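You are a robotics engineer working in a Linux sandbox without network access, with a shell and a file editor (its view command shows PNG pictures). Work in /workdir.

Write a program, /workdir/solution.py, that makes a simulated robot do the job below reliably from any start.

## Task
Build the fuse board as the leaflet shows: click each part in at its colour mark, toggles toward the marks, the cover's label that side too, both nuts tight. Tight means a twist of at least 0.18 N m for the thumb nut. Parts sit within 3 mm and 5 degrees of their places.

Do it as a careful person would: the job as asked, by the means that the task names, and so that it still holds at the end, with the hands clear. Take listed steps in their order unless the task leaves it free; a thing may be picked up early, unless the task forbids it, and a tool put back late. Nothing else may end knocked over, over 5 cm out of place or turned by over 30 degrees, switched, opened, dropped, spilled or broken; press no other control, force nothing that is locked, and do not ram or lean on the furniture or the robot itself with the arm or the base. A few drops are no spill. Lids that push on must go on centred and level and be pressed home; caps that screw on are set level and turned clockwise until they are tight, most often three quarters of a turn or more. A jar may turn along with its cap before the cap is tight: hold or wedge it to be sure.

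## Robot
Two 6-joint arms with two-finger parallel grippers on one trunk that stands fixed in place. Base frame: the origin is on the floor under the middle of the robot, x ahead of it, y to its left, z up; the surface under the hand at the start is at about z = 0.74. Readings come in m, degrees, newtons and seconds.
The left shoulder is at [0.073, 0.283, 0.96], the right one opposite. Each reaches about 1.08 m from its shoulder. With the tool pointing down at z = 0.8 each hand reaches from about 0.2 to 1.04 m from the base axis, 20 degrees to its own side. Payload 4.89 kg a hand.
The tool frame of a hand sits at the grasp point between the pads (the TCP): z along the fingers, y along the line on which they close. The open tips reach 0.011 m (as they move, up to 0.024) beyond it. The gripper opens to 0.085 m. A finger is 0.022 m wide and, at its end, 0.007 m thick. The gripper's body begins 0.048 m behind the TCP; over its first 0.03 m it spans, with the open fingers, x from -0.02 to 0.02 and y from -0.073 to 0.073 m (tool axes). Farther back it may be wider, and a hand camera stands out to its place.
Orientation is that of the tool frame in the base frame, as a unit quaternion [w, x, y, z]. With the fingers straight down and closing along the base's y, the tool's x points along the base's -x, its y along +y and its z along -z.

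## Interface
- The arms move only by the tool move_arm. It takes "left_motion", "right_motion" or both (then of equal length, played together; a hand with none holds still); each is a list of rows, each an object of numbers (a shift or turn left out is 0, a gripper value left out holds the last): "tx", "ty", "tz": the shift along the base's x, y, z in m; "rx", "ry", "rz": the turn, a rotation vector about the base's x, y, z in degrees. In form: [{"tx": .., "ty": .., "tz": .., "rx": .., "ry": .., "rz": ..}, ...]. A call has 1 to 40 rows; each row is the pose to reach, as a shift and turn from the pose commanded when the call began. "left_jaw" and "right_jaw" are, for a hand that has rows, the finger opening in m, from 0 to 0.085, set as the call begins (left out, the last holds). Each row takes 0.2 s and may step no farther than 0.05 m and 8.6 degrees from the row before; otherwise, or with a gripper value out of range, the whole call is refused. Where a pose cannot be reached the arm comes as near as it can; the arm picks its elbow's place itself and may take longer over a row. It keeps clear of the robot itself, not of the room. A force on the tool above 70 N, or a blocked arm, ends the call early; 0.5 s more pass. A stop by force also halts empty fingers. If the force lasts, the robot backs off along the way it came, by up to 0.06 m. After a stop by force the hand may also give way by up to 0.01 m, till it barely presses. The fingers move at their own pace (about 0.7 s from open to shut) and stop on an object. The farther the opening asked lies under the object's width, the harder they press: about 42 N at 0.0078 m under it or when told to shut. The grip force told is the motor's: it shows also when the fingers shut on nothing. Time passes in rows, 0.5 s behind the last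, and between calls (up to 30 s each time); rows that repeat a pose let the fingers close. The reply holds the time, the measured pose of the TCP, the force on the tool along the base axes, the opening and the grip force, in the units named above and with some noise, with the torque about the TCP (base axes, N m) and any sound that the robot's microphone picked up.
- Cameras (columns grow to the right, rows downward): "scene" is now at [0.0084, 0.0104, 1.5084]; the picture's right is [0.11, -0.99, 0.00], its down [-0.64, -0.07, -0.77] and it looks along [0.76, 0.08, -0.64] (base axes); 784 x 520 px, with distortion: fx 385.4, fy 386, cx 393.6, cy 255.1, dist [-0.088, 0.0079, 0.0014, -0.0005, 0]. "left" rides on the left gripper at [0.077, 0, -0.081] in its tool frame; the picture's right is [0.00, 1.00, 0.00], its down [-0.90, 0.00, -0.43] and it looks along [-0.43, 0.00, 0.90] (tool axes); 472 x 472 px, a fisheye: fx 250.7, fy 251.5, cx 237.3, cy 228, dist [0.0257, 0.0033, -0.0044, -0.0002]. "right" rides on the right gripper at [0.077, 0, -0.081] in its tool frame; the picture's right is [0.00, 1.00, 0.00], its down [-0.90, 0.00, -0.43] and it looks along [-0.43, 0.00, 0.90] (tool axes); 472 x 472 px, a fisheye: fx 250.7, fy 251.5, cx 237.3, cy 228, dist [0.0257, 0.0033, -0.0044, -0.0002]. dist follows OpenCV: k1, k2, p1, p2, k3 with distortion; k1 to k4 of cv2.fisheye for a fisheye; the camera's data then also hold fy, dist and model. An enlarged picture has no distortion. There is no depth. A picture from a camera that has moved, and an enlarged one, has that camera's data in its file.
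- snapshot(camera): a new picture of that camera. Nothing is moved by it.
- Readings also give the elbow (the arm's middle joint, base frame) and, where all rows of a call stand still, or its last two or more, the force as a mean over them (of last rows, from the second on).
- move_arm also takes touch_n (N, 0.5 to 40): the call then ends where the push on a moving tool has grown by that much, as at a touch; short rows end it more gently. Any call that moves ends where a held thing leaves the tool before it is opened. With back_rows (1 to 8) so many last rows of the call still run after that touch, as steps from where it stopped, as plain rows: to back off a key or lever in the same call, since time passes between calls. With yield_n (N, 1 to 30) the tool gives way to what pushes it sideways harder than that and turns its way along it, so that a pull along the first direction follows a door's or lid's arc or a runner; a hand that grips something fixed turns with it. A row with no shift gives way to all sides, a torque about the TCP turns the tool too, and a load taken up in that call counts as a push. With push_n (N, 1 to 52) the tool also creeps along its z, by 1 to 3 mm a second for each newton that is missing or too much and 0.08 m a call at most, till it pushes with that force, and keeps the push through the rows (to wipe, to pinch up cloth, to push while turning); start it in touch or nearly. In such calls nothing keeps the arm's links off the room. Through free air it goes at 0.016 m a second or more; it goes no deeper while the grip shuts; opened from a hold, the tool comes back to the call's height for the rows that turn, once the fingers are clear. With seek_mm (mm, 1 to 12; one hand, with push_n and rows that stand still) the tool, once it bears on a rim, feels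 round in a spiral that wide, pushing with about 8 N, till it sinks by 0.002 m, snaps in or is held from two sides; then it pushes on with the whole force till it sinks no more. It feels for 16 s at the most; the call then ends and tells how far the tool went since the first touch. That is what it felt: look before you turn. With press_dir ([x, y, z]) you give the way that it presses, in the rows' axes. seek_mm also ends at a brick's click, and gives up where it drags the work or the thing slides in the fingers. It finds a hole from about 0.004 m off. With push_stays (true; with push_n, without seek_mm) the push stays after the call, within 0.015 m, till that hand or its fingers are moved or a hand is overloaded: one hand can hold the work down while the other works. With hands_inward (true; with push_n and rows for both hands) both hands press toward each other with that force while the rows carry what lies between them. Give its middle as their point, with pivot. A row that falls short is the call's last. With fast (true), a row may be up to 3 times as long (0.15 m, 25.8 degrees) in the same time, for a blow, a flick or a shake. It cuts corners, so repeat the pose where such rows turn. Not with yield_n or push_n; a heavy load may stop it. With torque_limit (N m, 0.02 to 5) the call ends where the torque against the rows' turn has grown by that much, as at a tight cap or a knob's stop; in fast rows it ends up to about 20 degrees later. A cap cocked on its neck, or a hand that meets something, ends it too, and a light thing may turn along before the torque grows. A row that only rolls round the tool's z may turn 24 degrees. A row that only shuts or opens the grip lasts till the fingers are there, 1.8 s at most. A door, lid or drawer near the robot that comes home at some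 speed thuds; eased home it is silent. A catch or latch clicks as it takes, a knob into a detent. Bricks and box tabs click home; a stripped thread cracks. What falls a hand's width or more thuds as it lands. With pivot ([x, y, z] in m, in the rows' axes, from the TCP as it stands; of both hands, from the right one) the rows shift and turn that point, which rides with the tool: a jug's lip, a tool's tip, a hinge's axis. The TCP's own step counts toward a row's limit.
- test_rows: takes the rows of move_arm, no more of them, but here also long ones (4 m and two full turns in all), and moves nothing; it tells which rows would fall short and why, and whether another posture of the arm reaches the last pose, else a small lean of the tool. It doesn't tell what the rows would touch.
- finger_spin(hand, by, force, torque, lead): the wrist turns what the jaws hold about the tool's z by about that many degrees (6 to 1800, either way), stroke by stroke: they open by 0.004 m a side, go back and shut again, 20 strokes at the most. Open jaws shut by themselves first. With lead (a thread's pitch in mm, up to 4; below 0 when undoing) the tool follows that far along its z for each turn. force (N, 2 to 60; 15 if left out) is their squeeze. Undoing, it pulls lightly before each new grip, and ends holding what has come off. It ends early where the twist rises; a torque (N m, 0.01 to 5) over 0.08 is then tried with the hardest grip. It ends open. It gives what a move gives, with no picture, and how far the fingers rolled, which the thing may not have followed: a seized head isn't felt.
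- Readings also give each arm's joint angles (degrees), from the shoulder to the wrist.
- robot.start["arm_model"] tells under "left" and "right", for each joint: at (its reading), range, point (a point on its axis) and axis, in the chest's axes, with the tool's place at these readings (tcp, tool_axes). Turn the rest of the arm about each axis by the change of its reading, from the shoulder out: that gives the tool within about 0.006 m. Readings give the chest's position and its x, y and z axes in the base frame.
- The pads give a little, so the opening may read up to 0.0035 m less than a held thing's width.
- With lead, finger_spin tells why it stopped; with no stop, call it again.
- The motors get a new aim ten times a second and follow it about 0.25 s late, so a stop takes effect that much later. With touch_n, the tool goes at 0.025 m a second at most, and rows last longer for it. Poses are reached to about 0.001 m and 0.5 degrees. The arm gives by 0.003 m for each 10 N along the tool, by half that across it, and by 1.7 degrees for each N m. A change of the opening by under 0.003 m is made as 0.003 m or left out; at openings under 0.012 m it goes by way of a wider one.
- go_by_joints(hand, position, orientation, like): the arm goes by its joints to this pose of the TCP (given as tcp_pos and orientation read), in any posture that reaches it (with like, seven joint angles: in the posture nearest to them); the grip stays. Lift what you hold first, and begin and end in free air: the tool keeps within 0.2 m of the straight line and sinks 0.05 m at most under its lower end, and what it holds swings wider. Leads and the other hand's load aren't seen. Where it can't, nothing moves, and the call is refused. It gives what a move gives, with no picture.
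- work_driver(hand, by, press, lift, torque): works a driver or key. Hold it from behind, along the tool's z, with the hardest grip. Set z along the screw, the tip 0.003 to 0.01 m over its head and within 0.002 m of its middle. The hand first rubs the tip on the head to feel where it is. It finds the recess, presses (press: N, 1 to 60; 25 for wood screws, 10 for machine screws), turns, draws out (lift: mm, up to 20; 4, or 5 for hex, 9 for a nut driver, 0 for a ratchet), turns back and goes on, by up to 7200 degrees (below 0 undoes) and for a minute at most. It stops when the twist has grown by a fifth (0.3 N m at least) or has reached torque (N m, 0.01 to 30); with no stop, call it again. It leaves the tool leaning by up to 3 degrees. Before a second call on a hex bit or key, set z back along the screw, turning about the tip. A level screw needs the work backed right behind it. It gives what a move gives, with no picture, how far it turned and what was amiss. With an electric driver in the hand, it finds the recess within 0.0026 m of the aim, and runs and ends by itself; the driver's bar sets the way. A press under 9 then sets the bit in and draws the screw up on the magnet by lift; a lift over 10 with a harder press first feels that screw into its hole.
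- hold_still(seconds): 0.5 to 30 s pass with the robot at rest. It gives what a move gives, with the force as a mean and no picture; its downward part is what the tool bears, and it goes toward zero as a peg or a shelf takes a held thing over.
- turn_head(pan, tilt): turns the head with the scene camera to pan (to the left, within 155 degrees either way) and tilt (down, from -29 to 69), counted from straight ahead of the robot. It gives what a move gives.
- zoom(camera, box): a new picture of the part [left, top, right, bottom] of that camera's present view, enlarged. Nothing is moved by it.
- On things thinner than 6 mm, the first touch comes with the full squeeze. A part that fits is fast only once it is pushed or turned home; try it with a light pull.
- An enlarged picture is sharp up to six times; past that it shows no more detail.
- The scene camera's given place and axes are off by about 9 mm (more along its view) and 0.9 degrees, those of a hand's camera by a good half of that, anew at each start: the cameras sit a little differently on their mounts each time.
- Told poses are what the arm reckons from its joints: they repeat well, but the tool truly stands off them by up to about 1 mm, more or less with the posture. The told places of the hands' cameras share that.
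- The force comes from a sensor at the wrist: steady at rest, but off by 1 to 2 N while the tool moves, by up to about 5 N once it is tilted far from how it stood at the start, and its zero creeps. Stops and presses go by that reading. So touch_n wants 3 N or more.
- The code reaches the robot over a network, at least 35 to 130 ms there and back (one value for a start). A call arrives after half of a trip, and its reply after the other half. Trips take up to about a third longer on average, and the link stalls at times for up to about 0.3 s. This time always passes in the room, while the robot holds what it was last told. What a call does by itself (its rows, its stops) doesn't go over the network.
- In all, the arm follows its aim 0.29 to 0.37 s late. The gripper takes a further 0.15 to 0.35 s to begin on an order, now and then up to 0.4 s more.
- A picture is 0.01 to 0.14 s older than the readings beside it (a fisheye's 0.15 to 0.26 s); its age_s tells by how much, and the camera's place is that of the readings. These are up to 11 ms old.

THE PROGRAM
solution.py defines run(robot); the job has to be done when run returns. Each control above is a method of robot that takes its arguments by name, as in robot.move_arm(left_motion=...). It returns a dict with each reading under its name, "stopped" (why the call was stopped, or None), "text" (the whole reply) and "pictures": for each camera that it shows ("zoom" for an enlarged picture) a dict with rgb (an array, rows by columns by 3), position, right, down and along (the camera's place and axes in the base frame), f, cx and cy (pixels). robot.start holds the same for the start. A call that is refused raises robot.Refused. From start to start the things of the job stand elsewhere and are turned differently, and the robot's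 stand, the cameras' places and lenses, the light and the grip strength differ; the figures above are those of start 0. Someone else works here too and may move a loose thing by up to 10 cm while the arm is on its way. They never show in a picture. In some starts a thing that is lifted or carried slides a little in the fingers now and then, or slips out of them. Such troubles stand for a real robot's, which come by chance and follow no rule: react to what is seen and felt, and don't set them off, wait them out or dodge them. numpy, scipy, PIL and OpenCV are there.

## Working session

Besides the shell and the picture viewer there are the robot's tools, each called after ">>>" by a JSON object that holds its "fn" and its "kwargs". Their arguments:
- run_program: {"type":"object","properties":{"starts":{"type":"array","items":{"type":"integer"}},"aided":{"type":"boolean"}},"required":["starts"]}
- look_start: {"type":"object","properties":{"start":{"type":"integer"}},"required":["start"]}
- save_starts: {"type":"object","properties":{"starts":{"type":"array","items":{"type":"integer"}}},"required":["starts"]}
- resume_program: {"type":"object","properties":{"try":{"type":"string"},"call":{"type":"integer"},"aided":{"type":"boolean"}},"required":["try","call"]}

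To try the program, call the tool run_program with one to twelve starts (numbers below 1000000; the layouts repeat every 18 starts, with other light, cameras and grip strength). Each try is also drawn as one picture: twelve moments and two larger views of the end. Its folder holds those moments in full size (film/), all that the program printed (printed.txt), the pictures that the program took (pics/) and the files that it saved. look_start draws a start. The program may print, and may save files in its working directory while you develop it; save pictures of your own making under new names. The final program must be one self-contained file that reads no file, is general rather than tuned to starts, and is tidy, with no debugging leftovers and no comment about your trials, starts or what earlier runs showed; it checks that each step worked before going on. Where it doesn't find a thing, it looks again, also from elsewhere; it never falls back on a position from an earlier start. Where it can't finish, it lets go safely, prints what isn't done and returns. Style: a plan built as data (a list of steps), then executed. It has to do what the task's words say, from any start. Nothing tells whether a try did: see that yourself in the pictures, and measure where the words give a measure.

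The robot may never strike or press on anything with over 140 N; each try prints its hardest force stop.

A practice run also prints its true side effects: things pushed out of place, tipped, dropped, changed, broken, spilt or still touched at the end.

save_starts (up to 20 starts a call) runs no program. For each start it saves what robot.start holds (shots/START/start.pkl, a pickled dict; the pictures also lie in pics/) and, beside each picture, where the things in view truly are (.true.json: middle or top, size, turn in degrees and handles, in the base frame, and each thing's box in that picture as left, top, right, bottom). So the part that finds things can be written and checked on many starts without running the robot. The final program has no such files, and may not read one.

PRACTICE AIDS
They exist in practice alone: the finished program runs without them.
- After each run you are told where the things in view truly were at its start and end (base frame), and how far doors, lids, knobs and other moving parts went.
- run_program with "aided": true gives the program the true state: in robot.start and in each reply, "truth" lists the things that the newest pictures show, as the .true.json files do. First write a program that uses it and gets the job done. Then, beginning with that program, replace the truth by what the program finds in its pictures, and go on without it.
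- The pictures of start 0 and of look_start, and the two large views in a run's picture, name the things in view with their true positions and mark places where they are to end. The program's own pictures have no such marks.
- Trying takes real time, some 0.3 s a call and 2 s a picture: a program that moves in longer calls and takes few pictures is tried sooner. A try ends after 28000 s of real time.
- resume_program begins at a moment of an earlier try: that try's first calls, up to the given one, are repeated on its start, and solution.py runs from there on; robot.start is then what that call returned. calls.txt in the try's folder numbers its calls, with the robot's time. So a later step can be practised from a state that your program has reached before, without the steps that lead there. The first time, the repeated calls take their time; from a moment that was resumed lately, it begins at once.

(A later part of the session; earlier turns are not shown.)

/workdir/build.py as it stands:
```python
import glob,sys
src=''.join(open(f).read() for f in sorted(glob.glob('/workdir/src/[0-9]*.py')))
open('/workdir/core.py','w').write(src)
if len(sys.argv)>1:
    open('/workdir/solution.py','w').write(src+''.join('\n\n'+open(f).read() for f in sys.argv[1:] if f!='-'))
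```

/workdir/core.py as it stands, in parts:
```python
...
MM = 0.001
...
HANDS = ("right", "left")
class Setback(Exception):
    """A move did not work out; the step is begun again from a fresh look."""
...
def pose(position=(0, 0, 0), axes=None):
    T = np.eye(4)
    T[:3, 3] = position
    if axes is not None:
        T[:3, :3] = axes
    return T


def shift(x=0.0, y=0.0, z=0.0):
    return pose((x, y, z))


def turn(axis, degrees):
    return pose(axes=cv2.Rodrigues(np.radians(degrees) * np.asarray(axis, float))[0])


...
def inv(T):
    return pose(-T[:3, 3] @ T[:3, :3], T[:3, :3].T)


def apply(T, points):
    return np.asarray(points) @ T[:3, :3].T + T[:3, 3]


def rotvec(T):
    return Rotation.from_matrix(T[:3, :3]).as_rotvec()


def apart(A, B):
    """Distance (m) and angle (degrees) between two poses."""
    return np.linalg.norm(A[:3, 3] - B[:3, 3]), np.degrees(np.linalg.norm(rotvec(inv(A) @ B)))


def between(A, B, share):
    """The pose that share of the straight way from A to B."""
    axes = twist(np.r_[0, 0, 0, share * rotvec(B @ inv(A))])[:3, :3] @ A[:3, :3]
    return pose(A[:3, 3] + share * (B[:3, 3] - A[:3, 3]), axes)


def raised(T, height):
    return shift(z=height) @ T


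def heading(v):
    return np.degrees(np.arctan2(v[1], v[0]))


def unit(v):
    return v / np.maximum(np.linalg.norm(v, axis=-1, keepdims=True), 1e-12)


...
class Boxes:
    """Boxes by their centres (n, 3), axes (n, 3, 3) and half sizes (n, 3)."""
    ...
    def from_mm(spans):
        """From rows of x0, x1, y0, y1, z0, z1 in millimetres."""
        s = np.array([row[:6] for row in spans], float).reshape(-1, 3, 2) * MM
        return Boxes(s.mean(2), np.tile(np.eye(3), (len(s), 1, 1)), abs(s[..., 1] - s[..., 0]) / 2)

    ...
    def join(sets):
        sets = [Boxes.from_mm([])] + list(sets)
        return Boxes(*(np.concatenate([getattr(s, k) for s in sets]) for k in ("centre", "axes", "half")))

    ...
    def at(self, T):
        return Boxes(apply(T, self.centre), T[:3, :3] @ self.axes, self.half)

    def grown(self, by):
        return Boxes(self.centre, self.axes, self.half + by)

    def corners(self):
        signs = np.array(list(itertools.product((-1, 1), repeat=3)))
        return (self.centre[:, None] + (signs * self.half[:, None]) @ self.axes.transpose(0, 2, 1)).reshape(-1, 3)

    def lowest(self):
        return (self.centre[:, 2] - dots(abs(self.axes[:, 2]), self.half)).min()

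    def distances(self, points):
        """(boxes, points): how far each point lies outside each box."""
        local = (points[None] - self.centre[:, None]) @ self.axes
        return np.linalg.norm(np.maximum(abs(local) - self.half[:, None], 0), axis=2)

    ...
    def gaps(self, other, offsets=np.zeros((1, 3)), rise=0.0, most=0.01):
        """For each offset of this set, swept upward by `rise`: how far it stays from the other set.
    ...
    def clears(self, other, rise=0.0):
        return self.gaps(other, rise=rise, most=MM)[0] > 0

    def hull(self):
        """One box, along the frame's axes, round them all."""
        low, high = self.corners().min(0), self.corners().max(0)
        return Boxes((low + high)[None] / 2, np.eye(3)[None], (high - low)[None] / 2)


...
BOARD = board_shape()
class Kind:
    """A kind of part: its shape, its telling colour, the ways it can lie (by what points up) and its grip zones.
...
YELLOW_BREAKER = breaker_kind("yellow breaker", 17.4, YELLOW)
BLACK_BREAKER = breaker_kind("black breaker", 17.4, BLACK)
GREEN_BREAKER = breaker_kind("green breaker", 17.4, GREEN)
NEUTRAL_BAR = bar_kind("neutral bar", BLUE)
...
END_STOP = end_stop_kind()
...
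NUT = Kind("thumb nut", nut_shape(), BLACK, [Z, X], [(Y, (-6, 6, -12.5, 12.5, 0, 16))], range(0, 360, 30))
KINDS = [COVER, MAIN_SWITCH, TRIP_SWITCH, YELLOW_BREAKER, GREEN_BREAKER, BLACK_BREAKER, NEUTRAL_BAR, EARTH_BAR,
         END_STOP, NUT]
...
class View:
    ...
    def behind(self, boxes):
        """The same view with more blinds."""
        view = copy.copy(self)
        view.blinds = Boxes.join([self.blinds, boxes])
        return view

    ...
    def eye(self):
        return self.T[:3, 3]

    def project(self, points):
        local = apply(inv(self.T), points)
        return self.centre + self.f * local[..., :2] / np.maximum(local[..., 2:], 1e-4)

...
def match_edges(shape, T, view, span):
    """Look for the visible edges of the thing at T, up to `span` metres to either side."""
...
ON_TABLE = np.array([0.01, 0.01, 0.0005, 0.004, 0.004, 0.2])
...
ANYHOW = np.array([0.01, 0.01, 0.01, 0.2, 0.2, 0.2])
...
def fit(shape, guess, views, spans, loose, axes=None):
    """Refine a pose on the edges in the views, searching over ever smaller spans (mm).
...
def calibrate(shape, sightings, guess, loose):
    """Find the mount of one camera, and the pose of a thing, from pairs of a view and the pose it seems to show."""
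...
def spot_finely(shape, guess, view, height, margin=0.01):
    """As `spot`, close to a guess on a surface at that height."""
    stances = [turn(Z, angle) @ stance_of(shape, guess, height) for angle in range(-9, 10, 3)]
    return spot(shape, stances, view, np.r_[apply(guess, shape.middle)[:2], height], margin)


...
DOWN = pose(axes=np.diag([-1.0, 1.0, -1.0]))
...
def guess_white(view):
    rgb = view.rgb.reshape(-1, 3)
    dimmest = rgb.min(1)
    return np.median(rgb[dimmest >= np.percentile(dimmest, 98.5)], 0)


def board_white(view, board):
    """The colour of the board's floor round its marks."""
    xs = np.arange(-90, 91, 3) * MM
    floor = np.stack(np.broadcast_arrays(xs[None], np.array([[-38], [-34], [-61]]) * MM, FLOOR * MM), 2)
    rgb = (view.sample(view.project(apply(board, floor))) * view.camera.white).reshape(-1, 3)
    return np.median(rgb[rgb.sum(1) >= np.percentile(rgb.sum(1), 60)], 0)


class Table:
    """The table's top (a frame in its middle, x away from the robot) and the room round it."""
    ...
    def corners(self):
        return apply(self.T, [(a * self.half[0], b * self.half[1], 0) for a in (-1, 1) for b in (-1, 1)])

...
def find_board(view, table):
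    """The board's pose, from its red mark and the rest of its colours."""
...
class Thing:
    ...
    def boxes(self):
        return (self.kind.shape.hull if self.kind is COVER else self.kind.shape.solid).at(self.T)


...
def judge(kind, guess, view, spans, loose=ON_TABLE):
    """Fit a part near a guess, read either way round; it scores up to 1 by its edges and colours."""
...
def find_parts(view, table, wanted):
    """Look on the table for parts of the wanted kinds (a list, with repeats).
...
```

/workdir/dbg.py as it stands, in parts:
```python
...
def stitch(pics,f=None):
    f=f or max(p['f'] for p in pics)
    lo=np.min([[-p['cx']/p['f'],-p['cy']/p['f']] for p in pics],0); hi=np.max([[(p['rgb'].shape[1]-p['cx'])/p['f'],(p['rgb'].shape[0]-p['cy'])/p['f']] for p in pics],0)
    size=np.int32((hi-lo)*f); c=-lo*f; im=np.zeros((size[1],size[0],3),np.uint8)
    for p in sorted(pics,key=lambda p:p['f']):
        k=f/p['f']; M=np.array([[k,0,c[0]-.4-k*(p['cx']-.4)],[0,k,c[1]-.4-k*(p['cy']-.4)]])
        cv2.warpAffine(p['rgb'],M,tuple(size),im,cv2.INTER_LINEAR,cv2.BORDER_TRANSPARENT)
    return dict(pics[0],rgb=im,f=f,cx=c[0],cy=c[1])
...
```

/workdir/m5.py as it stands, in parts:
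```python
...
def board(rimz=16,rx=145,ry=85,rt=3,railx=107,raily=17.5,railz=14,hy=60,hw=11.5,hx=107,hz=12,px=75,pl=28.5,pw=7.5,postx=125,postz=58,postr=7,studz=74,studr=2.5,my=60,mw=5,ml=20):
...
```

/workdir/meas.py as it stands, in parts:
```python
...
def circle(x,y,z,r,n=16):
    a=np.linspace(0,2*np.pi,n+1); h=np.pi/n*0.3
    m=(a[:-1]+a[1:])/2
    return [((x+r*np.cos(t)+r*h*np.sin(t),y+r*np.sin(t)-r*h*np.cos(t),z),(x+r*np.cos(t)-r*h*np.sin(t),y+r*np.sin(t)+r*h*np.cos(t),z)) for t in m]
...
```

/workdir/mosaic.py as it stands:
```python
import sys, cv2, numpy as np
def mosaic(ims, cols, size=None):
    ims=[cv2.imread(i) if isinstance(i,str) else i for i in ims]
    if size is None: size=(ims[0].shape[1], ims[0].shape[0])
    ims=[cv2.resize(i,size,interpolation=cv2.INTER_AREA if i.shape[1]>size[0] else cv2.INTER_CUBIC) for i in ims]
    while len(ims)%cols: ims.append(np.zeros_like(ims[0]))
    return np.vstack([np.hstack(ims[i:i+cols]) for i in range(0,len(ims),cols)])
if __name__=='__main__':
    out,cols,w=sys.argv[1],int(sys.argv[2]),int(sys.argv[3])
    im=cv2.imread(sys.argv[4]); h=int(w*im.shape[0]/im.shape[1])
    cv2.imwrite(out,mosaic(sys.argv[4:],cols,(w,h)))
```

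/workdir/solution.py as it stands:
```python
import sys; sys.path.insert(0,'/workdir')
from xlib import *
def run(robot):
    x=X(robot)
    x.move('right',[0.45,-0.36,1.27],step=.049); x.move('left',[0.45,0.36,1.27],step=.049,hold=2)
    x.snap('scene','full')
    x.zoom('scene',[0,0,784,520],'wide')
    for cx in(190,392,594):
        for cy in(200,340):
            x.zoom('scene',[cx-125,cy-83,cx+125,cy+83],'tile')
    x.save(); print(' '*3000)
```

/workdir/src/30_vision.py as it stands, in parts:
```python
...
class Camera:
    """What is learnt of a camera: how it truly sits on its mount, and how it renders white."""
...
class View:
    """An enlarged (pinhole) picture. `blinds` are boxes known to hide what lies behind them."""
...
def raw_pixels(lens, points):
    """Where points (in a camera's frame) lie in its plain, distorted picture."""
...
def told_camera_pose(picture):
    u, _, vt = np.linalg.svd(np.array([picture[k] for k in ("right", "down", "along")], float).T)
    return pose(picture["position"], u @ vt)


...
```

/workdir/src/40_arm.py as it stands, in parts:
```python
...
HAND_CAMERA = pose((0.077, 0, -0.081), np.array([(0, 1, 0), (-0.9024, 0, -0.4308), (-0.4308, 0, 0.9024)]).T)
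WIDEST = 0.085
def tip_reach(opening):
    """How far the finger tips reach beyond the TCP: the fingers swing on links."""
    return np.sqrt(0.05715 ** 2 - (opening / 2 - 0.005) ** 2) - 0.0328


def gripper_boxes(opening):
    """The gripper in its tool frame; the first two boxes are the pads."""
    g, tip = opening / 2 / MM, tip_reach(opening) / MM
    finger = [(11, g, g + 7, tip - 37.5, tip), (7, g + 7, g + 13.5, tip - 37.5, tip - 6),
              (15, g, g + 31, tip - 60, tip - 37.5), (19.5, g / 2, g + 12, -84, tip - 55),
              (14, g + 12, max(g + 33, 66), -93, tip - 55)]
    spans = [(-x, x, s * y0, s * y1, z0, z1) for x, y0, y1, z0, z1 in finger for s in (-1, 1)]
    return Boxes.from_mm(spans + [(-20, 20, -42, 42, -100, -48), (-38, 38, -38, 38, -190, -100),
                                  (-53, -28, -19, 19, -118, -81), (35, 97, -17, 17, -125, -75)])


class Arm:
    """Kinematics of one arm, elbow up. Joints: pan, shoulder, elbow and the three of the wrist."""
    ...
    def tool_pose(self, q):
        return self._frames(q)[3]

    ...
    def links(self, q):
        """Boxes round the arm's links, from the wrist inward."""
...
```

```bash
cd /workdir && cat > src/45_rig.py <<'EOF'


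# ---------------------------------------------------------------- the robot's readings, pictures and moves

ROW_KEYS, ROW_SHIFT, ROW_TURN = ("tx", "ty", "tz", "rx", "ry", "rz"), 0.048, 8.4


def spaced(start, poses, step=ROW_SHIFT):
    """Rows from `start` along a path of poses, as long as the robot allows them."""
    def length(A, B):
        distance, angle = apart(A, B)
        return max(distance / step, angle / ROW_TURN)

    fine = [start]
    for goal in poses:
        origin, count = fine[-1], int(4 * length(fine[-1], goal)) + 1
        fine += [between(origin, goal, (k + 1) / count) for k in range(count)]
    rows = [start]
    for here, following in zip(fine, fine[1:]):
        if length(rows[-1], following) > 1:
            rows.append(here)
    return rows[1:] + fine[-1:]


class Rig:
    def __init__(self, robot):
        self.robot, self.state = robot, dict(robot.start)
        self.arms = {hand: Arm(robot.start["arm_model"][hand], np.array(robot.start["chest position"])) for hand in HANDS}
        self.lenses = dict(robot.start["pictures"])
        self.cameras = {name: Camera() for name in self.lenses}

    def call(self, control, **arguments):
        reply = getattr(self.robot, control)(**arguments)
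        self.state.update(reply)
        return reply

    def tool(self, hand):
        w, x, y, z = self.state[hand + "_orientation"]
        return pose(self.state[hand + "_tcp_pos"], Rotation.from_quat([x, y, z, w]).as_matrix())

    def joints(self, hand):
        return np.delete(self.state[hand + "_joint angles"], 2)

    def opening(self, hand):
        return self.state[hand + "_opening"]

    def force(self, hand):
        return np.array(self.state[hand + "_ft_force"])

    def body(self, hand):
        return Boxes.join([gripper_boxes(self.opening(hand)).at(self.tool(hand)), self.arms[hand].links(self.joints(hand))])

    def follow(self, hand, poses, step=ROW_SHIFT, rest=1, **options):
        """Take the tool along a path and let it rest there for some rows; returns why it was stopped, or None."""
        base = self.tool(hand)
        rows = spaced(base, poses, step)
        rows += rows[-1:] * rest
        while rows:
            batch = list(itertools.takewhile(lambda T: apart(base, T)[1] < 170, rows[:40]))
            motion = [np.r_[T[:3, 3] - base[:3, 3], np.degrees(rotvec(T @ inv(base)))] for T in batch]
            motion = [dict(zip(ROW_KEYS, row.round(5).tolist())) for row in motion]
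            stopped = self.call("move_arm", **{hand + "_motion": motion}, **options)["stopped"]
            if stopped:
                return stopped
            base, rows = batch[-1], rows[len(batch):]
        return None

    def move(self, hand, poses, **options):
        """As `follow`, where anything but arriving is a setback."""
        stopped = self.follow(hand, poses, **options)
        distance, angle = apart(self.tool(hand), poses[-1])
        if stopped or distance > 0.004 or angle > 2.5:
            raise Setback(f"the {hand} hand did not arrive ({stopped or 'out of reach'})")

    def set_jaws(self, hand, opening):
        self.follow(hand, [self.tool(hand)], rest=0, **{hand + "_jaw": float(np.clip(opening, 0, WIDEST))})

    def turn_head(self, pan, tilt):
        self.call("turn_head", pan=float(pan), tilt=float(tilt))
        self.lenses["scene"] = self.call("snapshot", camera="scene")["pictures"]["scene"]

    def camera_pose(self, name):
        told = self.tool(name) @ HAND_CAMERA if name in HANDS else told_camera_pose(self.lenses[name])
        return told @ self.cameras[name].mount

    def look(self, name, points=None, detail=np.inf):
        """A view of some points (or of all there is), with about `detail` metres to a pixel."""
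        lens = self.lenses[name]
        size = np.array(np.shape(lens["rgb"])[1::-1])
        low, high, counts = np.zeros(2), size, (1, 1)
        if points is not None:
            local = apply(inv(self.camera_pose(name)), points)
            pixels = raw_pixels(lens, local)
            low, high = np.clip(pixels.min(0), 0, size - 40), np.clip(pixels.max(0), 40, size)
            gain = np.clip(np.linalg.norm(local.mean(0)) / detail / lens["f"], 1, 6)
            counts = np.maximum(np.ceil((high - low) * gain / size - 0.25), 1).astype(int)
        half = size * max(((high - low) / counts / size).max(), 1 / 6) / 2
        tiles = []
        for index in itertools.product(*map(range, counts)):
            centre = np.clip(low + (high - low) * (np.array(index) + 0.5) / counts, half, size - half)
            box = np.clip(np.r_[centre - half - 2, centre + half + 2], 0, np.r_[size, size]).astype(int).tolist()
            tiles.append(self.call("zoom", camera=name, box=box)["pictures"]["zoom"])
        return View(stitch(tiles), self.cameras[name], Boxes.join(self.body(hand) for hand in HANDS))

    def path(self, hand, goal, carried, obstacles):
        """A free way to `goal` that is nowhere lower than its ends, or None.

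        The tool turns as it does when the joints go straight there; `carried` is what rides with it.
        """
        arm, start = self.arms[hand], self.tool(hand)
        first, last = self.joints(hand), arm.joints(goal)
        if last is None:
            return None
        count = int(max(abs(last - first).max() / 6, apart(start, goal)[0] / 0.03)) + 2
        floor = min(carried.at(T).lowest() for T in (start, goal))
        for hump, pull in ((0, 0), (0.06, 0), (0.03, 0.1), (0.15, 0.1), (0.1, 0.25), (0.3, 0.25)):
            poses = []
            for share in np.arange(1, count) / count:
                T = arm.tool_pose(first + share * (last - first))
                bulge = np.sin(np.pi * share) ** 0.7 * (hump * Z + pull * unit((arm.base - T[:3, 3]) * (1, 1, 0)))
                for position in (between(start, goal, share)[:3, 3], T[:3, 3]):
                    there = pose(position + bulge, T[:3, :3])
                    there = raised(there, max(0, floor - carried.at(there).lowest()))
                    q = arm.joints(there)
                    if q is not None and Boxes.join([carried.at(there), arm.links(q)]).clears(obstacles):
                        poses.append(there)
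                        break
                else:
                    break
            else:
                return poses + [goal]
        return None
EOF
cat > src/60_grips.py <<'EOF'


# ---------------------------------------------------------------- choosing grips and stops on the way

JAW_ROOM = 0.011            # the jaws open this much wider than a part
CRUISE = 0.095              # between places, nothing on the tool is lower than this over the table
STEEPEST = 60               # the most that the tool leans from straight down

# The tool at T in a part's frame, closing on `width`, may be shifted by any of `offsets`. For each,
# `contact` is the middle of the pads' patch on the part and `cost` grows as that patch shrinks.
Grip = namedtuple("Grip", "T width offsets contact cost")


@functools.lru_cache(None)
def grips_of(kind):
    grips = []
    for rank, (axis, span) in enumerate(kind.zones):
        zone = Boxes.from_mm([span])
        centre, half = zone.centre[0], zone.half[0]
        width, (u, v) = 2 * half @ axis, np.eye(3)[axis == 0]
        steps = np.linspace(-1, 1, 29)[1::2]
        face = (steps[:, None, None] * (half @ u) * u + steps[:, None] * (half @ v) * v).reshape(-1, 3)
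        for angle in np.radians(np.arange(0, 360, 5)):
            along = np.cos(angle) * u + np.sin(angle) * v
            side = np.cross(axis, along)
            s, d = face @ side, face @ along
            sides = np.arange(-9, 10) * 1.5 * MM
            depths = np.arange(d.min() + 0.005, min(d.max() + 0.008, d.min() + 0.04), MM)
            tips = np.stack(np.meshgrid(sides, depths), 2).reshape(-1, 2)
            covered = (abs(s - tips[:, :1]) < 0.011) & (d < tips[:, 1:]) & (d > tips[:, 1:] - 0.0375)
            area = covered.mean(1) * 4 * (half @ u) * (half @ v)
            contact = centre + covered @ face / np.maximum(covered.sum(1), 1)[:, None]
            offsets = tips @ np.array([side, along])
            for sign in (1, -1):
                T = pose(centre - tip_reach(width) * along, np.array([sign * side, sign * axis, along]).T)
                free = gripper_boxes(width + 0.004).at(T).gaps(kind.shape.solid, offsets, most=0.002) > 0.0015
                good = free & (area > 35e-6)
                if good.any():
                    cost = 120e-6 / area[good] + abs(tips[good, 0]) / 0.03 + 0.8 * rank
                    grips.append(Grip(T, width, offsets[good], contact[good], cost))
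    return grips


class Place:
    """A pose of a part, with the cost of holding it there in each grip. `leaning` is the usual lean of the tool."""

    def __init__(self, planner, T, leaning=50, steepest=STEEPEST):
        self.planner, self.T, self.leaning, self.known = planner, T, leaning, {}
        down = -np.array([grip.T[:3, 2] for grip in planner.grips]) @ np.array([(T @ a)[2, :3] for a in planner.kind.alike]).T
        self.lean = np.degrees(np.arccos(np.clip(down, -1, 1)))
        self.usable = self.lean < steepest + 1

    def costs(self, hand, k):
        """For each offset of grip k: the least cost, and the turn among those alike that gives it."""
        if (hand, k) not in self.known:
            kind = self.planner.kind
            costs = np.full((len(kind.alike), len(self.planner.grips[k].offsets)), np.inf)
            for a in np.nonzero(self.usable[k])[0]:
                costs[a] = (self.planner.holding_costs(hand, self.planner.grips[k], self.T @ kind.alike[a])
                            + (self.lean[k, a] / self.leaning) ** 2)
            self.known[hand, k] = costs.min(0), costs.argmin(0)
        return self.known[hand, k]


# A hand takes a part (read as being at `source`) with the tool at `grip` in its frame, and sets it at `target`.
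Carry = namedtuple("Carry", "cost hand grip width source target final")


class Planner:
    """Finds how a part gets to its seat: at once, or set down and gripped anew on the way."""

    def __init__(self, bench, kind, seat, steepest, without=None):
        self.bench, self.kind, self.grips = bench, kind, grips_of(kind)
        self.obstacles = bench.obstacles(without=without)
        self.seat = Place(self, seat, 18, steepest)
        self.routes = {}

    def holding_costs(self, hand, grip, T):
        """For each offset of the grip on the part at T: the cost, or inf where the hand cannot come down there."""
        tool, offsets = T @ grip.T, grip.offsets @ T[:3, :3].T
        arm, barred = self.bench.rig.arms[hand], np.full(len(offsets), np.inf)
        shut, wide = (gripper_boxes(min(grip.width + room, WIDEST)).at(tool) for room in (0, JAW_ROOM))
        height = shut.lowest() + offsets[:, 2] - self.bench.table.z
        if height.max() < 0.002:
            return barred
        middle = shift(*offsets[height >= 0.002].mean(0)) @ tool
        low, high = (arm.joints(raised(middle, by)) for by in (-0.003, CRUISE + 0.01))
        if low is None or high is None or abs(low - high).max() > 60:
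            return barred
        if not Boxes.join([arm.links(low), arm.links(high)]).clears(self.bench.table.room):
            return barred
        room = Boxes.join([shut, wide]).gaps(self.obstacles, offsets, CRUISE, 0.006)
        lever = np.linalg.norm((apply(T, grip.contact) - apply(T, self.kind.shape.middle))[:, :2], axis=1)
        strain = (max(0, 40 - low[2]) / 25) ** 2 + (max(0, abs(low[5]) - 120) / 60) ** 2 + (hand == "left") * 0.05
        cost = lever / 0.02 + (1 - room / 0.006) + strain
        return np.where((height >= 0.002) & (room > 0), cost, np.inf)

    def carry(self, source, target):
        """The cheapest single carry between two places, or None."""
        best = None
        shared = np.nonzero(source.usable.any(1) & target.usable.any(1))[0]
        floor = [self.grips[k].cost.min() + sum((p.lean[k].min() / p.leaning) ** 2 for p in (source, target)) for k in shared]
        for least, k in sorted(zip(floor, shared)):
            for hand in HANDS if best is None or least + 0.5 < best.cost else ():
                grip, (taking, a) = self.grips[k], source.costs(hand, k)
                if np.isfinite(taking).any():
                    setting, b = target.costs(hand, k)
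                    costs = grip.cost + taking + setting
                    n = costs.argmin()
                    if costs[n] < (best.cost if best else np.inf):
                        best = Carry(costs[n], hand, shift(*grip.offsets[n]) @ grip.T, grip.width,
                                     source.T @ self.kind.alike[a[n]], target.T @ self.kind.alike[b[n]], target is self.seat)
        return best

    @functools.cached_property
    def stops(self):
        """Places on the table where the part may be set down, upright or on its side; the handiest first."""
        stops = []
        for point in self.bench.free_spots(self.kind.shape.radius, self.obstacles):
            for rest in self.kind.rests[:3]:
                for angle in (0, 180, 90, 270, 45, 135, 225, 315)[::2 if len(self.kind.alike) > 1 else 1]:
                    T = shift(*point) @ turn(Z, angle) @ rest
                    if self.kind.shape.hull.at(T).grown(0.005).clears(self.obstacles, CRUISE):
                        stops.append(Place(self, T))
        return stops

    def route(self, place, carries, enough=10):
        """The first carry of a cheap way to the seat in so many carries (with the cost of all), or None."""
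        if (place, carries) not in self.routes:
            found = [self.carry(place, self.seat)] if carries == 1 else []
            for stop in self.stops if carries > 1 else ():
                onward = stop is not place and self.route(stop, carries - 1, 1)
                first = onward and self.carry(place, stop)
                if first:
                    found.append(first._replace(cost=first.cost + onward.cost))
                    if len(found) == enough:
                        break
            self.routes[place, carries] = min(filter(None, found), key=lambda c: c.cost, default=None)
        return self.routes[place, carries]

    def next_carry(self, T):
        place = Place(self, T)
        if any(np.isfinite(place.costs(hand, k)[0]).any() for k in np.nonzero(place.usable.any(1))[0] for hand in HANDS):
            for carries in (1, 2, 3, 4):
                if self.route(place, carries):
                    return self.route(place, carries)
        return None
EOF
python3 - <<'EOF'
s=open('/workdir/src/40_arm.py').read()
s=s.replace('def gripper_boxes(opening):','@functools.lru_cache(256)\ndef gripper_boxes(opening):')
open('/workdir/src/40_arm.py','w').write(s)
EOF
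python3 build.py && python3 -c "
from dbg import *
import time
for k in KINDS:
    t=time.time(); g=grips_of(k); print(k.name,len(g),sum(len(x.offsets) for x in g),time.time()-t)
d=pickle.load(open('shots/0/start.pkl','rb')); print({k:v for k,v in d['pictures']['left'].items() if k!='rgb'}); print(list(d))
"
```

```text
cover 48 7380 0.1733083724975586
main switch 286 107398 0.4335007667541504
trip switch 286 107398 0.44768214225769043
yellow breaker 346 104674 0.3812124729156494
green breaker 346 104674 0.38468074798583984
black breaker 346 104674 0.37416958808898926
neutral bar 432 221730 0.2916898727416992
earth bar 432 221730 0.3018801212310791
end stop 412 168524 0.3178424835205078
thumb nut 144 51494 0.0896446704864502
{'position': array([0.5687, 0.3403, 1.0577]), 'right': array([-0.0019,  1.    , -0.0007]), 'down': array([0.9024, 0.002 , 0.4307]), 'along': array([ 0.4307,  0.0002, -0.9024]), 'f': 250.7, 'cx': 237.3, 'cy': 228.0, 'fy': 251.5, 'dist': array([ 0.0257,  0.0033, -0.0044, -0.0002]), 'model': 'fisheye', 'age_s': 0.23}
['stopped', 'text', 't', 'left_tcp_pos', 'left_orientation', 'left_ft_force', 'left_moment', 'left_opening', 'left_grip_force', 'left_joint angles', 'left_elbow', 'right_tcp_pos', 'right_orientation', 'right_ft_force', 'right_moment', 'right_opening', 'right_grip_force', 'right_joint angles', 'right_elbow', 'chest position', 'chest axes', 'head pan, tilt', 'pictures', 'arm_model']
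```

```bash
cd /workdir && cat > src/70_bench.py <<'EOF'


# ---------------------------------------------------------------- what is known of the bench, and how it is learnt

TABLE_HEIGHT = 0.74
PARKED = {"right": shift(0.45, -0.36, 1.27) @ DOWN, "left": shift(0.45, 0.36, 1.27) @ DOWN}
ON_BOARD = np.array([0.002, 0.002, 0.0005, 0.002, 0.002, 0.003])


def looking_at(point, distance, axes):
    """The tool's pose, turned as `axes`, from which its camera looks at a point."""
    return shift(*(point - apply(axes @ HAND_CAMERA, distance * Z))) @ axes


class Bench:
    """The table, the board, the loose parts and those in place.

    Each arm reckons a little differently, so `board` holds the board's pose for each camera.
    """

    def __init__(self, rig, kinds):
        self.rig, self.wanted = rig, list(kinds)
        self.table, self.board, self.loose, self.fitted = None, {}, [], []

    def board_boxes(self, camera="scene"):
        return Boxes.join([BOARD.solid] + [t.kind.shape.solid.at(t.T) for t in self.fitted]).at(self.board[camera])

    def obstacles(self, without=None):
        if not self.board:
            return Boxes.join([])
        return Boxes.join([self.table.room.grown(0.012), self.board_boxes().grown(MM)]
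                          + [t.boxes.grown(0.004) for t in self.loose if t is not without])

    def blinds(self, without=None, camera="scene"):
        return Boxes.join([self.table.leaflet, self.board_boxes(camera)] + [t.boxes for t in self.loose if t is not without])

    def free_spots(self, radius, obstacles):
        """Points on the table with room round them, well apart; the open ones near the board first."""
        steps = [np.arange(0.03 + radius - half, half - radius - 0.03, 0.015) for half in self.table.half]
        points = apply(self.table.T, [(x, y, 0) for x in steps[0] for y in steps[1]])
        room = obstacles.distances(points + 0.005 * Z).min(0) - radius
        handy = self.board["scene"][:3, 3] * (0, 1, 1) + 0.62 * X
        cost = np.linalg.norm((points - handy) * (1.5, 1, 0), axis=1) - 5 * np.minimum(room, 0.06)
        spots = []
        for k in np.argsort(cost):
            if room[k] > 0 and len(spots) < 10 and all(np.linalg.norm(points[k] - spot) > 0.07 for spot in spots):
                spots.append(points[k])
        return spots

    # ------------------------------------------------------------ getting about

    def carried(self, hand, load=None):
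        return Boxes.join([gripper_boxes(self.rig.opening(hand))] + ([] if load is None else [load]))

    def over(self, hand, T, load=None):
        """T, raised till all that rides with the tool is at the height for travel."""
        return raised(T, max(0, self.table.z + CRUISE - self.carried(hand, load).at(T).lowest()))

    def rise(self, hand, load=None):
        goal = self.over(hand, self.rig.tool(hand), load)
        if apart(goal, self.rig.tool(hand))[0] > 0.004:
            self.rig.move(hand, [raised(self.rig.tool(hand), 0.004), goal], step=0.025, rest=0)

    def travel(self, hand, goal, load=None, **options):
        other = HANDS[hand == HANDS[0]]
        if goal is not PARKED[hand]:
            self.park(other)
        obstacles = Boxes.join([self.obstacles(), self.rig.body(other).grown(0.015)])
        path = self.rig.path(hand, goal, self.carried(hand, load), obstacles)
        if path is None and goal is not PARKED[hand]:
            self.park(hand, load)
            path = self.rig.path(hand, goal, self.carried(hand, load), obstacles)
        if path is None:
            raise Setback(f"no free way for the {hand} hand")
        self.rig.move(hand, path, **options)

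    def park(self, hand, load=None):
        if apart(self.rig.tool(hand), PARKED[hand])[0] > 0.01:
            if self.table:
                self.rise(hand, load)
            self.travel(hand, PARKED[hand], load, rest=0)

    # ------------------------------------------------------------ learning the bench

    def learn(self):
        """Find the table and the board, calibrate the three cameras on the board, and find the parts."""
        rig, scene = self.rig, self.rig.cameras["scene"]
        for hand in HANDS:
            self.park(hand)
        rig.turn_head(0, 45)
        wide = rig.look("scene")
        scene.white = guess_white(wide)
        self.table = Table(wide, TABLE_HEIGHT)
        view = self.overview()
        self.board["scene"] = seen = find_board(view, self.table)
        scene.white = board_white(view, seen)
        for hand in HANDS:
            self.board[hand] = self.calibrate_hand(hand)
        self.board["scene"] = between(*(self.board[hand] for hand in HANDS), 0.5)
        calibrate(BOARD, [(view, seen)], self.board["scene"], ON_BOARD / 10)
        self.table = Table(wide, self.board["scene"][2, 3])
        self.survey()

    def overview(self):
        return self.rig.look("scene", np.r_[self.table.corners() - 0.02 * Z, self.table.corners() + 0.08 * Z], 0.0009)

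    def viewpoints(self, hand, point, distance, count):
        """Some poses, as unlike each other as may be, from which the hand's camera can look at a point."""
        arm, obstacles, poses = self.rig.arms[hand], self.obstacles(), []
        outward = np.cross(unit((point - arm.base) * (1, 1, 0)), Z)
        for lean, angle in itertools.product((10, 28, 0), range(-150, 151, 30)):
            T = self.over(hand, looking_at(point, distance, turn(outward, lean) @ turn(Z, angle) @ DOWN))
            q = arm.joints(T)
            steep = (T @ HAND_CAMERA)[2, 2] < -0.7
            if steep and q is not None and Boxes.join([self.carried(hand).at(T), arm.links(q)]).grown(0.02).clears(obstacles):
                poses.append(T)
        chosen = sorted(poses, key=lambda T: (T @ HAND_CAMERA)[2, 2])[:1]
        while len(chosen) < min(count, len(poses)):
            chosen.append(max(poses, key=lambda T: min(apart(T, U)[1] + 2 * np.degrees(np.linalg.norm(T[:3, 2] - U[:3, 2]))
                                                       for U in chosen)))
        return sorted(chosen, key=lambda T: arm.joints(T)[5])

    def calibrate_hand(self, hand):
        camera, rough, sightings = self.rig.cameras[hand], self.board["scene"], []
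        for T in self.viewpoints(hand, rough[:3, 3], 0.25, 6):
            self.travel(hand, T)
            view = self.rig.look(hand, BOARD.hull.grown(0.02).at(rough).corners(), 0.0005)
            camera.white = guess_white(view) if camera.white is None else camera.white
            try:
                seen = find_board(view, self.table)
            except Setback:
                continue
            sightings.append((view, fit(BOARD, seen, [view], (2, 1.5, 1), ANYHOW).T))
        if len(sightings) < 3:
            raise Setback(f"the {hand} camera did not make out the board")
        camera.white = np.median([board_white(view, T) for view, T in sightings], 0)
        level = shift(*sightings[0][1][:3, 3]) @ turn(Z, heading(sightings[0][1][:, 0]))
        found = calibrate(BOARD, sightings, level, ON_TABLE * (2, 2, 20, 0.5, 0.5, 1))
        if found.support < 0.5:
            raise Setback(f"the {hand} camera's views of the board disagree")
        return found.T

    def missing(self):
        kinds = list(self.wanted)
        for thing in self.loose:
            kinds.remove(thing.kind)
        return kinds

    def survey(self):
        """Find the loose parts anew: from the head, and from above for those that it does not show."""
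        for hand in HANDS:
            self.park(hand)
        self.loose = []
        self.loose = find_parts(self.overview().behind(self.blinds()), self.table, self.wanted)

    def examine(self, hand, thing):
        """Measure where a loose part lies, with the camera of the hand that is over it."""
        shape = thing.kind.shape
        view = self.rig.look(hand, shape.hull.grown(0.02).at(thing.T).corners(), 0.0004).behind(self.blinds(thing, hand))
        guess = spot_finely(shape, thing.T, view, self.board[hand][2, 3], 0.015).T
        score, seen = judge(thing.kind, guess, view, (3, 1.8, 1.2, 0.8))
        if score < 0.55:
            self.loose.remove(thing)
            raise Setback(f"the {thing.kind.name} is not where it was")
        thing.T = seen.T
EOF
cat > dev.py <<'EOF'
"""development helpers: logging wrapper, checkpoints"""
import sys; sys.path.insert(0,'/workdir')
import core, pickle, time, numpy as np, cv2, os
from core import *
np.set_printoptions(suppress=True,linewidth=200,precision=4)
class Logged:
    def __init__(s,robot): s.r=robot; s.start=robot.start; s.Refused=robot.Refused; s.n=0; s.truth={}; s.t0=time.time(); s.verbose=True; s.note(robot.start)
    def note(s,r):
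        s.last_truth=r.get('truth') or getattr(s,'last_truth',[])
    def __getattr__(s,name):
        f=getattr(s.r,name)
        def g(**a):
            s.n+=1
            r=f(**a); s.note(r)
            if name not in('zoom','snapshot') and s.verbose:
                h='left' if 'left_motion' in a or a.get('hand')=='left' else 'right'
                rows=a.get(h+'_motion',[]); o={k:(round(v,4) if isinstance(v,float) else v) for k,v in a.items() if 'motion' not in k}
                extra={k:v for k,v in r.items() if not k.startswith(('left_','right_','chest','head','pictures','text','stopped','truth')) and k!='t'}
                print(f"  #{s.n} t{r['t']:.1f} r{time.time()-s.t0:.0f} {name} {h} n{len(rows)} {o} p{np.array(r[h+'_tcp_pos'])} F{np.array(r[h+'_ft_force'])} M{np.array(r[h+'_moment'])} o{r[h+'_opening']} {r['stopped'] or ''} {extra or ''}")
            return r
        return g
def dpose(A,B):
    D=inv(A)@B; return np.round(np.r_[D[:3,3]*1e3,np.degrees(rotvec(D))],2)
def overlay(view,shape,T,span=.001,im=None):
    if im is None: im=view.rgb[...,::-1].astype(np.uint8).copy()
    m=match_edges(shape,T,view,span)
    for p in view.project(apply(T,shape.edges.point[m.sought])): cv2.circle(im,tuple(np.round(p).astype(int)),1,(255,0,255),-1)
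    for p in m.pixel: cv2.circle(im,tuple(np.round(p).astype(int)),1,(0,255,255),-1)
    return im
def save(obj,rig,name):
    r=rig.robot; rig.robot=None; pickle.dump(obj,open(name,'wb')); rig.robot=r
def _kind(name): return next(k for k in KINDS if k.name==name)
Kind.__reduce__=lambda s:(_kind,(s.name,))
def versus(things,truth):
    o=[]
    for th in things:
        c=[t for t in truth if th.kind.name in t['name']]
        if c:
            t=min(c,key=lambda t:np.linalg.norm(th.middle-t['centre'])); o.append(f"{th.kind.name[:7]} {np.round((th.middle-t['centre'])*1e3).astype(int)}{np.round(th.T[2,:3]).astype(int)}")
    return '; '.join(o)
EOF
cat > solution.py <<'EOF'
import sys; sys.path.insert(0,'/workdir')
from dev import *
ALL=KINDS+[YELLOW_BREAKER,GREEN_BREAKER,BLACK_BREAKER,NEUTRAL_BAR,END_STOP,NUT]
def run(robot):
    robot=Logged(robot); rig=Rig(robot); b=Bench(rig,ALL)
    oc=core.calibrate
    def cal(shape,s,g,l):
        f=oc(shape,s,g,l); c=s[0][0].camera
        print('calib',len(s),f.support,f.count,f.T[:3,3],heading(f.T[:,0]),f.T[2,:2],'mount',dpose(np.eye(4),c.mount),c.white)
        for v,_ in s: g=fit(shape,f.T,[v],(1,),ON_BOARD); print('    ',dpose(f.T,g.T),round(g.support,2),v.size,round(v.f))
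        return f
    core.calibrate=cal
    ov=b.overview
    def keep():
        b.last_view=ov(); return b.last_view
    b.overview=keep
    b.learn(); del b.overview
    print(len(b.loose),[k.name for k in b.missing()],versus(b.loose,robot.last_truth))
    print('calls',robot.n); b.truth=robot.last_truth
    save(b,rig,'bench.pkl'); print(' '*3000)
EOF
python3 build.py
```

```text
(no output)
```

>>> {"fn": "run_program", "kwargs": {"starts": [0,10], "aided": true}}

```text
start 0: the program ran to its end; ended at 56 s after 73 calls; force stops 0; side effects: none; picture: runs/007_start0/film.png
truly, at the start (base frame, m): fuse board cover middle [0.817, 0.399, 0.769], turned -103.0 degrees; main switch middle [0.925, -0.013, 0.758], turned -56.0 degrees; trip switch middle [0.885, -0.409, 0.758], turned 57.0 degrees; yellow breaker middle [0.919, -0.131, 0.749], turned -169.0 degrees; black breaker middle [0.703, -0.459, 0.749], turned -164.0 degrees; black breaker middle [0.55, -0.288, 0.749], turned -144.0 degrees; yellow breaker middle [0.687, -0.257, 0.749], turned -144.0 degrees; green breaker middle [1.028, -0.231, 0.749], turned 89.0 degrees; green breaker middle [0.618, -0.084, 0.749], turned -138.0 degrees; end stop middle [0.586, -0.165, 0.745], turned 130.0 degrees; thumb nut middle [0.599, 0.352, 0.748], turned -37.0 degrees; end stop middle [0.586, 0.055, 0.745], turned 107.0 degrees; thumb nut middle [0.582, 0.151, 0.748], turned 35.0 degrees; neutral bar middle [0.912, 0.134, 0.747], turned 145.0 degrees; neutral bar middle [0.73, -0.157, 0.747], turned -134.0 degrees; earth bar middle [0.661, 0.25, 0.747], turned -107.0 degrees
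truly, at the end (base frame, m): fuse board cover middle [0.817, 0.399, 0.769], turned -103.0 degrees; main switch middle [0.925, -0.013, 0.758], turned -56.0 degrees; trip switch middle [0.885, -0.409, 0.758], turned 57.0 degrees; yellow breaker middle [0.919, -0.131, 0.749], turned -169.0 degrees; black breaker middle [0.703, -0.459, 0.749], turned -164.0 degrees; black breaker middle [0.55, -0.288, 0.749], turned -144.0 degrees; yellow breaker middle [0.687, -0.257, 0.749], turned -144.0 degrees; green breaker middle [1.028, -0.231, 0.749], turned 89.0 degrees; green breaker middle [0.618, -0.084, 0.749], turned -138.0 degrees; end stop middle [0.586, -0.165, 0.745], turned 130.0 degrees; thumb nut middle [0.599, 0.352, 0.748], turned -37.0 degrees; end stop middle [0.586, 0.055, 0.745], turned 107.0 degrees; thumb nut middle [0.582, 0.151, 0.748], turned 35.0 degrees; neutral bar middle [0.912, 0.134, 0.747], turned 145.0 degrees; neutral bar middle [0.73, -0.157, 0.747], turned -134.0 degrees; earth bar middle [0.661, 0.25, 0.747], turned -107.0 degrees

start 10: the program ran to its end; ended at 60 s after 76 calls; force stops 0; side effects: none; picture: runs/007_start10/film.png
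truly, at the start (base frame, m): fuse board cover middle [0.631, 0.269, 0.769], turned -104.0 degrees; main switch middle [0.719, -0.313, 0.758], turned 157.0 degrees; trip switch middle [0.597, -0.475, 0.758], turned 132.0 degrees; yellow breaker middle [0.666, -0.505, 0.749], turned -170.0 degrees; black breaker middle [0.743, -0.604, 0.749], turned 77.0 degrees; black breaker middle [0.809, -0.499, 0.749], turned 14.0 degrees; yellow breaker middle [0.577, -0.299, 0.775], turned 106.0 degrees; green breaker middle [0.473, -0.558, 0.749], turned -107.0 degrees; green breaker middle [0.482, -0.408, 0.749], turned -145.0 degrees; end stop middle [0.458, -0.1, 0.745], turned 73.0 degrees; thumb nut middle [0.471, 0.114, 0.748], turned 180.0 degrees; end stop middle [0.405, -0.423, 0.745], turned 164.0 degrees; thumb nut middle [0.45, -0.031, 0.748], turned -1.0 degrees; neutral bar middle [0.487, -0.25, 0.747], turned 108.0 degrees; neutral bar middle [0.483, 0.048, 0.747], turned 31.0 degrees; earth bar middle [0.417, -0.263, 0.747], turned 176.0 degrees
truly, at the end (base frame, m): fuse board cover middle [0.631, 0.269, 0.769], turned -104.0 degrees; main switch middle [0.719, -0.313, 0.758], turned 157.0 degrees; trip switch middle [0.597, -0.475, 0.758], turned 132.0 degrees; yellow breaker middle [0.666, -0.505, 0.749], turned -170.0 degrees; black breaker middle [0.743, -0.604, 0.749], turned 77.0 degrees; black breaker middle [0.809, -0.499, 0.749], turned 14.0 degrees; yellow breaker middle [0.577, -0.299, 0.775], turned 106.0 degrees; green breaker middle [0.473, -0.558, 0.749], turned -107.0 degrees; green breaker middle [0.482, -0.408, 0.749], turned -145.0 degrees; end stop middle [0.458, -0.1, 0.745], turned 73.0 degrees; thumb nut middle [0.471, 0.114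, 0.748], turned 180.0 degrees; end stop middle [0.405, -0.423, 0.745], turned 164.0 degrees; thumb nut middle [0.45, -0.031, 0.748], turned -1.0 degrees; neutral bar middle [0.487, -0.25, 0.747], turned 108.0 degrees; neutral bar middle [0.483, 0.048, 0.747], turned 31.0 degrees; earth bar middle [0.417, -0.263, 0.747], turned 176.0 degrees
```

```bash
cd /workdir && grep -v '^  #' runs/007_start0/printed.txt; grep -v '^  #' runs/007_start10/printed.txt; grep '^  #' runs/007_start0/printed.txt | sed -n '1,7p;$p' | cut -c1-200; tail -3 runs/007_start0/calls.txt | cut -c1-200
```

```text
calib 4 0.9531531531531532 1665 [0.7706 0.0498 0.7408] -90.28649230611865 [-0.0004  0.0011] mount [-0.16 -4.22 -5.15  0.7  -0.84  0.67] [243.7577 229.823  213.0127]
     [ 0.18  0.08  0.12  0.08  0.11 -0.09] 0.98 [1113  905] 260
     [-0.08  0.12 -0.33 -0.01 -0.12 -0.05] 1.0 [ 922 1169] 273
     [-0.13 -0.32  0.12 -0.21 -0.01  0.01] 0.93 [971 977] 379
     [ 0.02 -0.08  0.47 -0.1   0.01  0.04] 0.98 [ 921 1172] 273
calib 4 0.9894867037724181 1617 [0.7688 0.0505 0.7396] -90.10672059276732 [-0.0013 -0.0022] mount [ 7.23 -0.51 -6.77  0.02  0.31 -0.1 ] [205.4124 198.9883 184.304 ]
     [ 0.1   0.05 -0.07  0.04 -0.01  0.01] 0.99 [1114  904] 260
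     [-0.14 -0.08  0.21 -0.04  0.03 -0.02] 0.99 [960 935] 451
     [ 0.1  -0.06 -0.07 -0.06 -0.03  0.02] 0.99 [1111  903] 259
     [-0.07 -0.02  0.07 -0.01  0.02  0.  ] 0.98 [1167 1125] 346
calib 1 0.9972527472527473 364 [0.7697 0.0501 0.7402] -90.19741671958629 [-0.0008 -0.0005] mount [ 13.81 -22.71 -10.56  -1.04   0.72   0.62] [227.9696 219.4219 205.916 ]
     [-0.    0.18 -0.16  0.07 -0.03 -0.02] 1.0 [1909  548] 991
14 ['earth bar', 'neutral bar'] cover [1 1 0][0 0 1]; main sw [-3  0 -1][1 0 0]; trip sw [-5  2 -1][1 0 0]; yellow  [-5  1 -1][1 0 0]; yellow  [0 0 0][1 0 0]; green b [-10   2   0][1 0 0]; green b [1 0 0][1 0 0]; black b [1 0 0][1 0 0]; black b [-1  1  0][1 0 0]; neutral [-4  0  0][0 1 0]; end sto [1 1 0][1 0 0]; end sto [1 0 0][1 0 0]; thumb n [2 1 0][0 0 1]; thumb n [2 2 0][0 0 1]
calls 73
                                                                                                                                                                                                                                                                                                                                                                                                                                                                                                                                                                                                                                                                                                                                                                                                                                                                                                                                                                                                                                                                                                                                                                                                                                                                                                                                                                                                                                                                                                                                                                                                                                              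                                                                                                                                                                                                                                                                                                                                                                                                                                                                                                                                                                                                                                                                                                                                                                                                                                                                                                                                                                                                                                                                                                                                                                                                                                                                                                                                                                                                                                                                          
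calib 4 0.973541791942273 1663 [ 0.6199 -0.0995  0.7401] -90.59662245940397 [0.0001 0.0002] mount [-1.02 -1.36 -7.13 -0.13 -0.    0.73] [198.1932 193.1854 187.8774]
     [-0.06 -0.07 -0.4  -0.04  0.03  0.06] 0.96 [937 937] 219
     [-0.15 -0.   -0.37 -0.12  0.17 -0.03] 0.99 [939 939] 219
     [ 0.14 -0.13  0.3  -0.04  0.06  0.03] 0.99 [1088 1105] 321
     [-0.04 -0.04  0.13  0.11 -0.14 -0.01] 0.99 [974 928] 431
calib 5 0.9718377088305489 2095 [ 0.6191 -0.0985  0.7387] -90.47380817327787 [-0.0014 -0.0025] mount [-1.33  0.43 -5.13 -0.69 -0.05  0.5 ] [220.8363 224.239  223.2075]
     [ 0.16  0.08  0.03 -0.02  0.01  0.01] 0.98 [1114  904] 260
     [ 0.   -0.06  0.16  0.04  0.   -0.01] 0.94 [1036 1118] 330
     [-0.18 -0.07 -0.03 -0.05 -0.01 -0.07] 0.99 [ 923 1175] 274
     [ 0.04 -0.07  0.05 -0.    0.07  0.08] 0.99 [ 973 1281] 299
     [-0.07  0.11 -0.09 -0.04 -0.05  0.01] 1.0 [ 921 1169] 273
calib 1 1.0 364 [ 0.6195 -0.099   0.7394] -90.53338898335141 [-0.0007 -0.0011] mount [-4.7   2.63 -0.35 -0.87  0.57  0.41] [212.6475 212.9904 211.0231]
     [-0.01 -0.    0.01  0.01  0.02  0.02] 1.0 [2290  924] 1266
13 ['cover', 'thumb nut', 'thumb nut'] main sw [-2  0 -1][1 0 0]; trip sw [-5  2 -1][1 0 0]; yellow  [-5  2 -1][1 0 0]; yellow  [-2  1 -1][0 0 1]; green b [-5  3 -1][1 0 0]; green b [-3  2 -1][1 0 0]; black b [-4  0 -1][1 0 0]; black b [-5  0 -1][1 0 0]; neutral [-3  3 -1][0 1 0]; neutral [ 1  2 -1][0 1 0]; earth b [-2  3 -1][0 1 0]; end sto [-1  2 -1][1 0 0]; end sto [-4  3 -1][1 0 0]
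calls 76
                                                                                                                                                                                                                                                                                                                                                                                                                                                                                                                                                                                                                                                                                                                                                                                                                                                                                                                                                                                                                                                                                                                                                                                                                                                                                                                                                                                                                                                                                                                                                                                                                                                                                                                                                                                                                                                                                                                                                                                                                                                                                                                                                                                                                                                                                                                                                                                                                                                                                       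                                                                                                                                                                                                                                                                                                                                                                                                                                                                                                                                                                                                                                 
  #1 t2.3 r1 move_arm right n8 {} p[ 0.4497 -0.3597  1.27  ] F[-0.5  0.5 -0.1] M[-0.1  -0.07 -0.03] o0.0851  {"right joints allow a turn about the tool's z of": [180.0, -160.0]}
  #2 t4.5 r2 move_arm left n8 {} p[0.45   0.3605 1.2693] F[-0.3  0.5 -0.2] M[-0.08 -0.04 -0.01] o0.0851  {"left joints allow a turn about the tool's z of": [160.0, -180.0]}
  #3 t5.7 r3 turn_head right n0 {'pan': 0.0, 'tilt': 45.0} p[ 0.4499 -0.3598  1.2697] F[-0.2  0.4 -0.3] M[-0.08 -0.02  0.  ] o0.0851  
  #9 t10.8 r11 move_arm right n19 {} p[0.801  0.0626 0.8746] F[-0.2  0.1  0.4] M[-0.03 -0.03  0.  ] o0.0851  {"right joints allow a turn about the tool's z of": [300.0, -50.0]}
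  #14 t13.2 r16 move_arm right n7 {} p[0.7347 0.0121 0.868 ] F[ 0.1  0.8 -0.6] M[-0.1  -0.03 -0.03] o0.0851  {"right joints allow a turn about the tool's z of": [270.0, -70.0]}
  #19 t16.2 r21 move_arm right n10 {} p[0.7584 0.0513 0.8751] F[-0.2  0.5 -0.4] M[-0.06 -0.05 -0.01] o0.0851  {"right joints allow a turn about the tool's z of": [210.0, -140.0]}
  #24 t20.1 r27 move_arm right n14 {} p[0.6943 0.055  0.8671] F[-0.3  0.3 -0.7] M[-0.03 -0.09 -0.03] o0.0851  {"right joints allow a turn about the tool's z of": [110.0, -230.0]}
  #70 t55.5 r81 move_arm left n19 {} p[0.4501 0.3602 1.2703] F[ 0.3  0.2 -0.1] M[-0.03  0.03  0.02] o0.0851  {"left joints allow a turn about the tool's z of": [160.0, -180.0]}
71 55.5 s zoom
72 55.6 s zoom
73 55.6 s zoom
```

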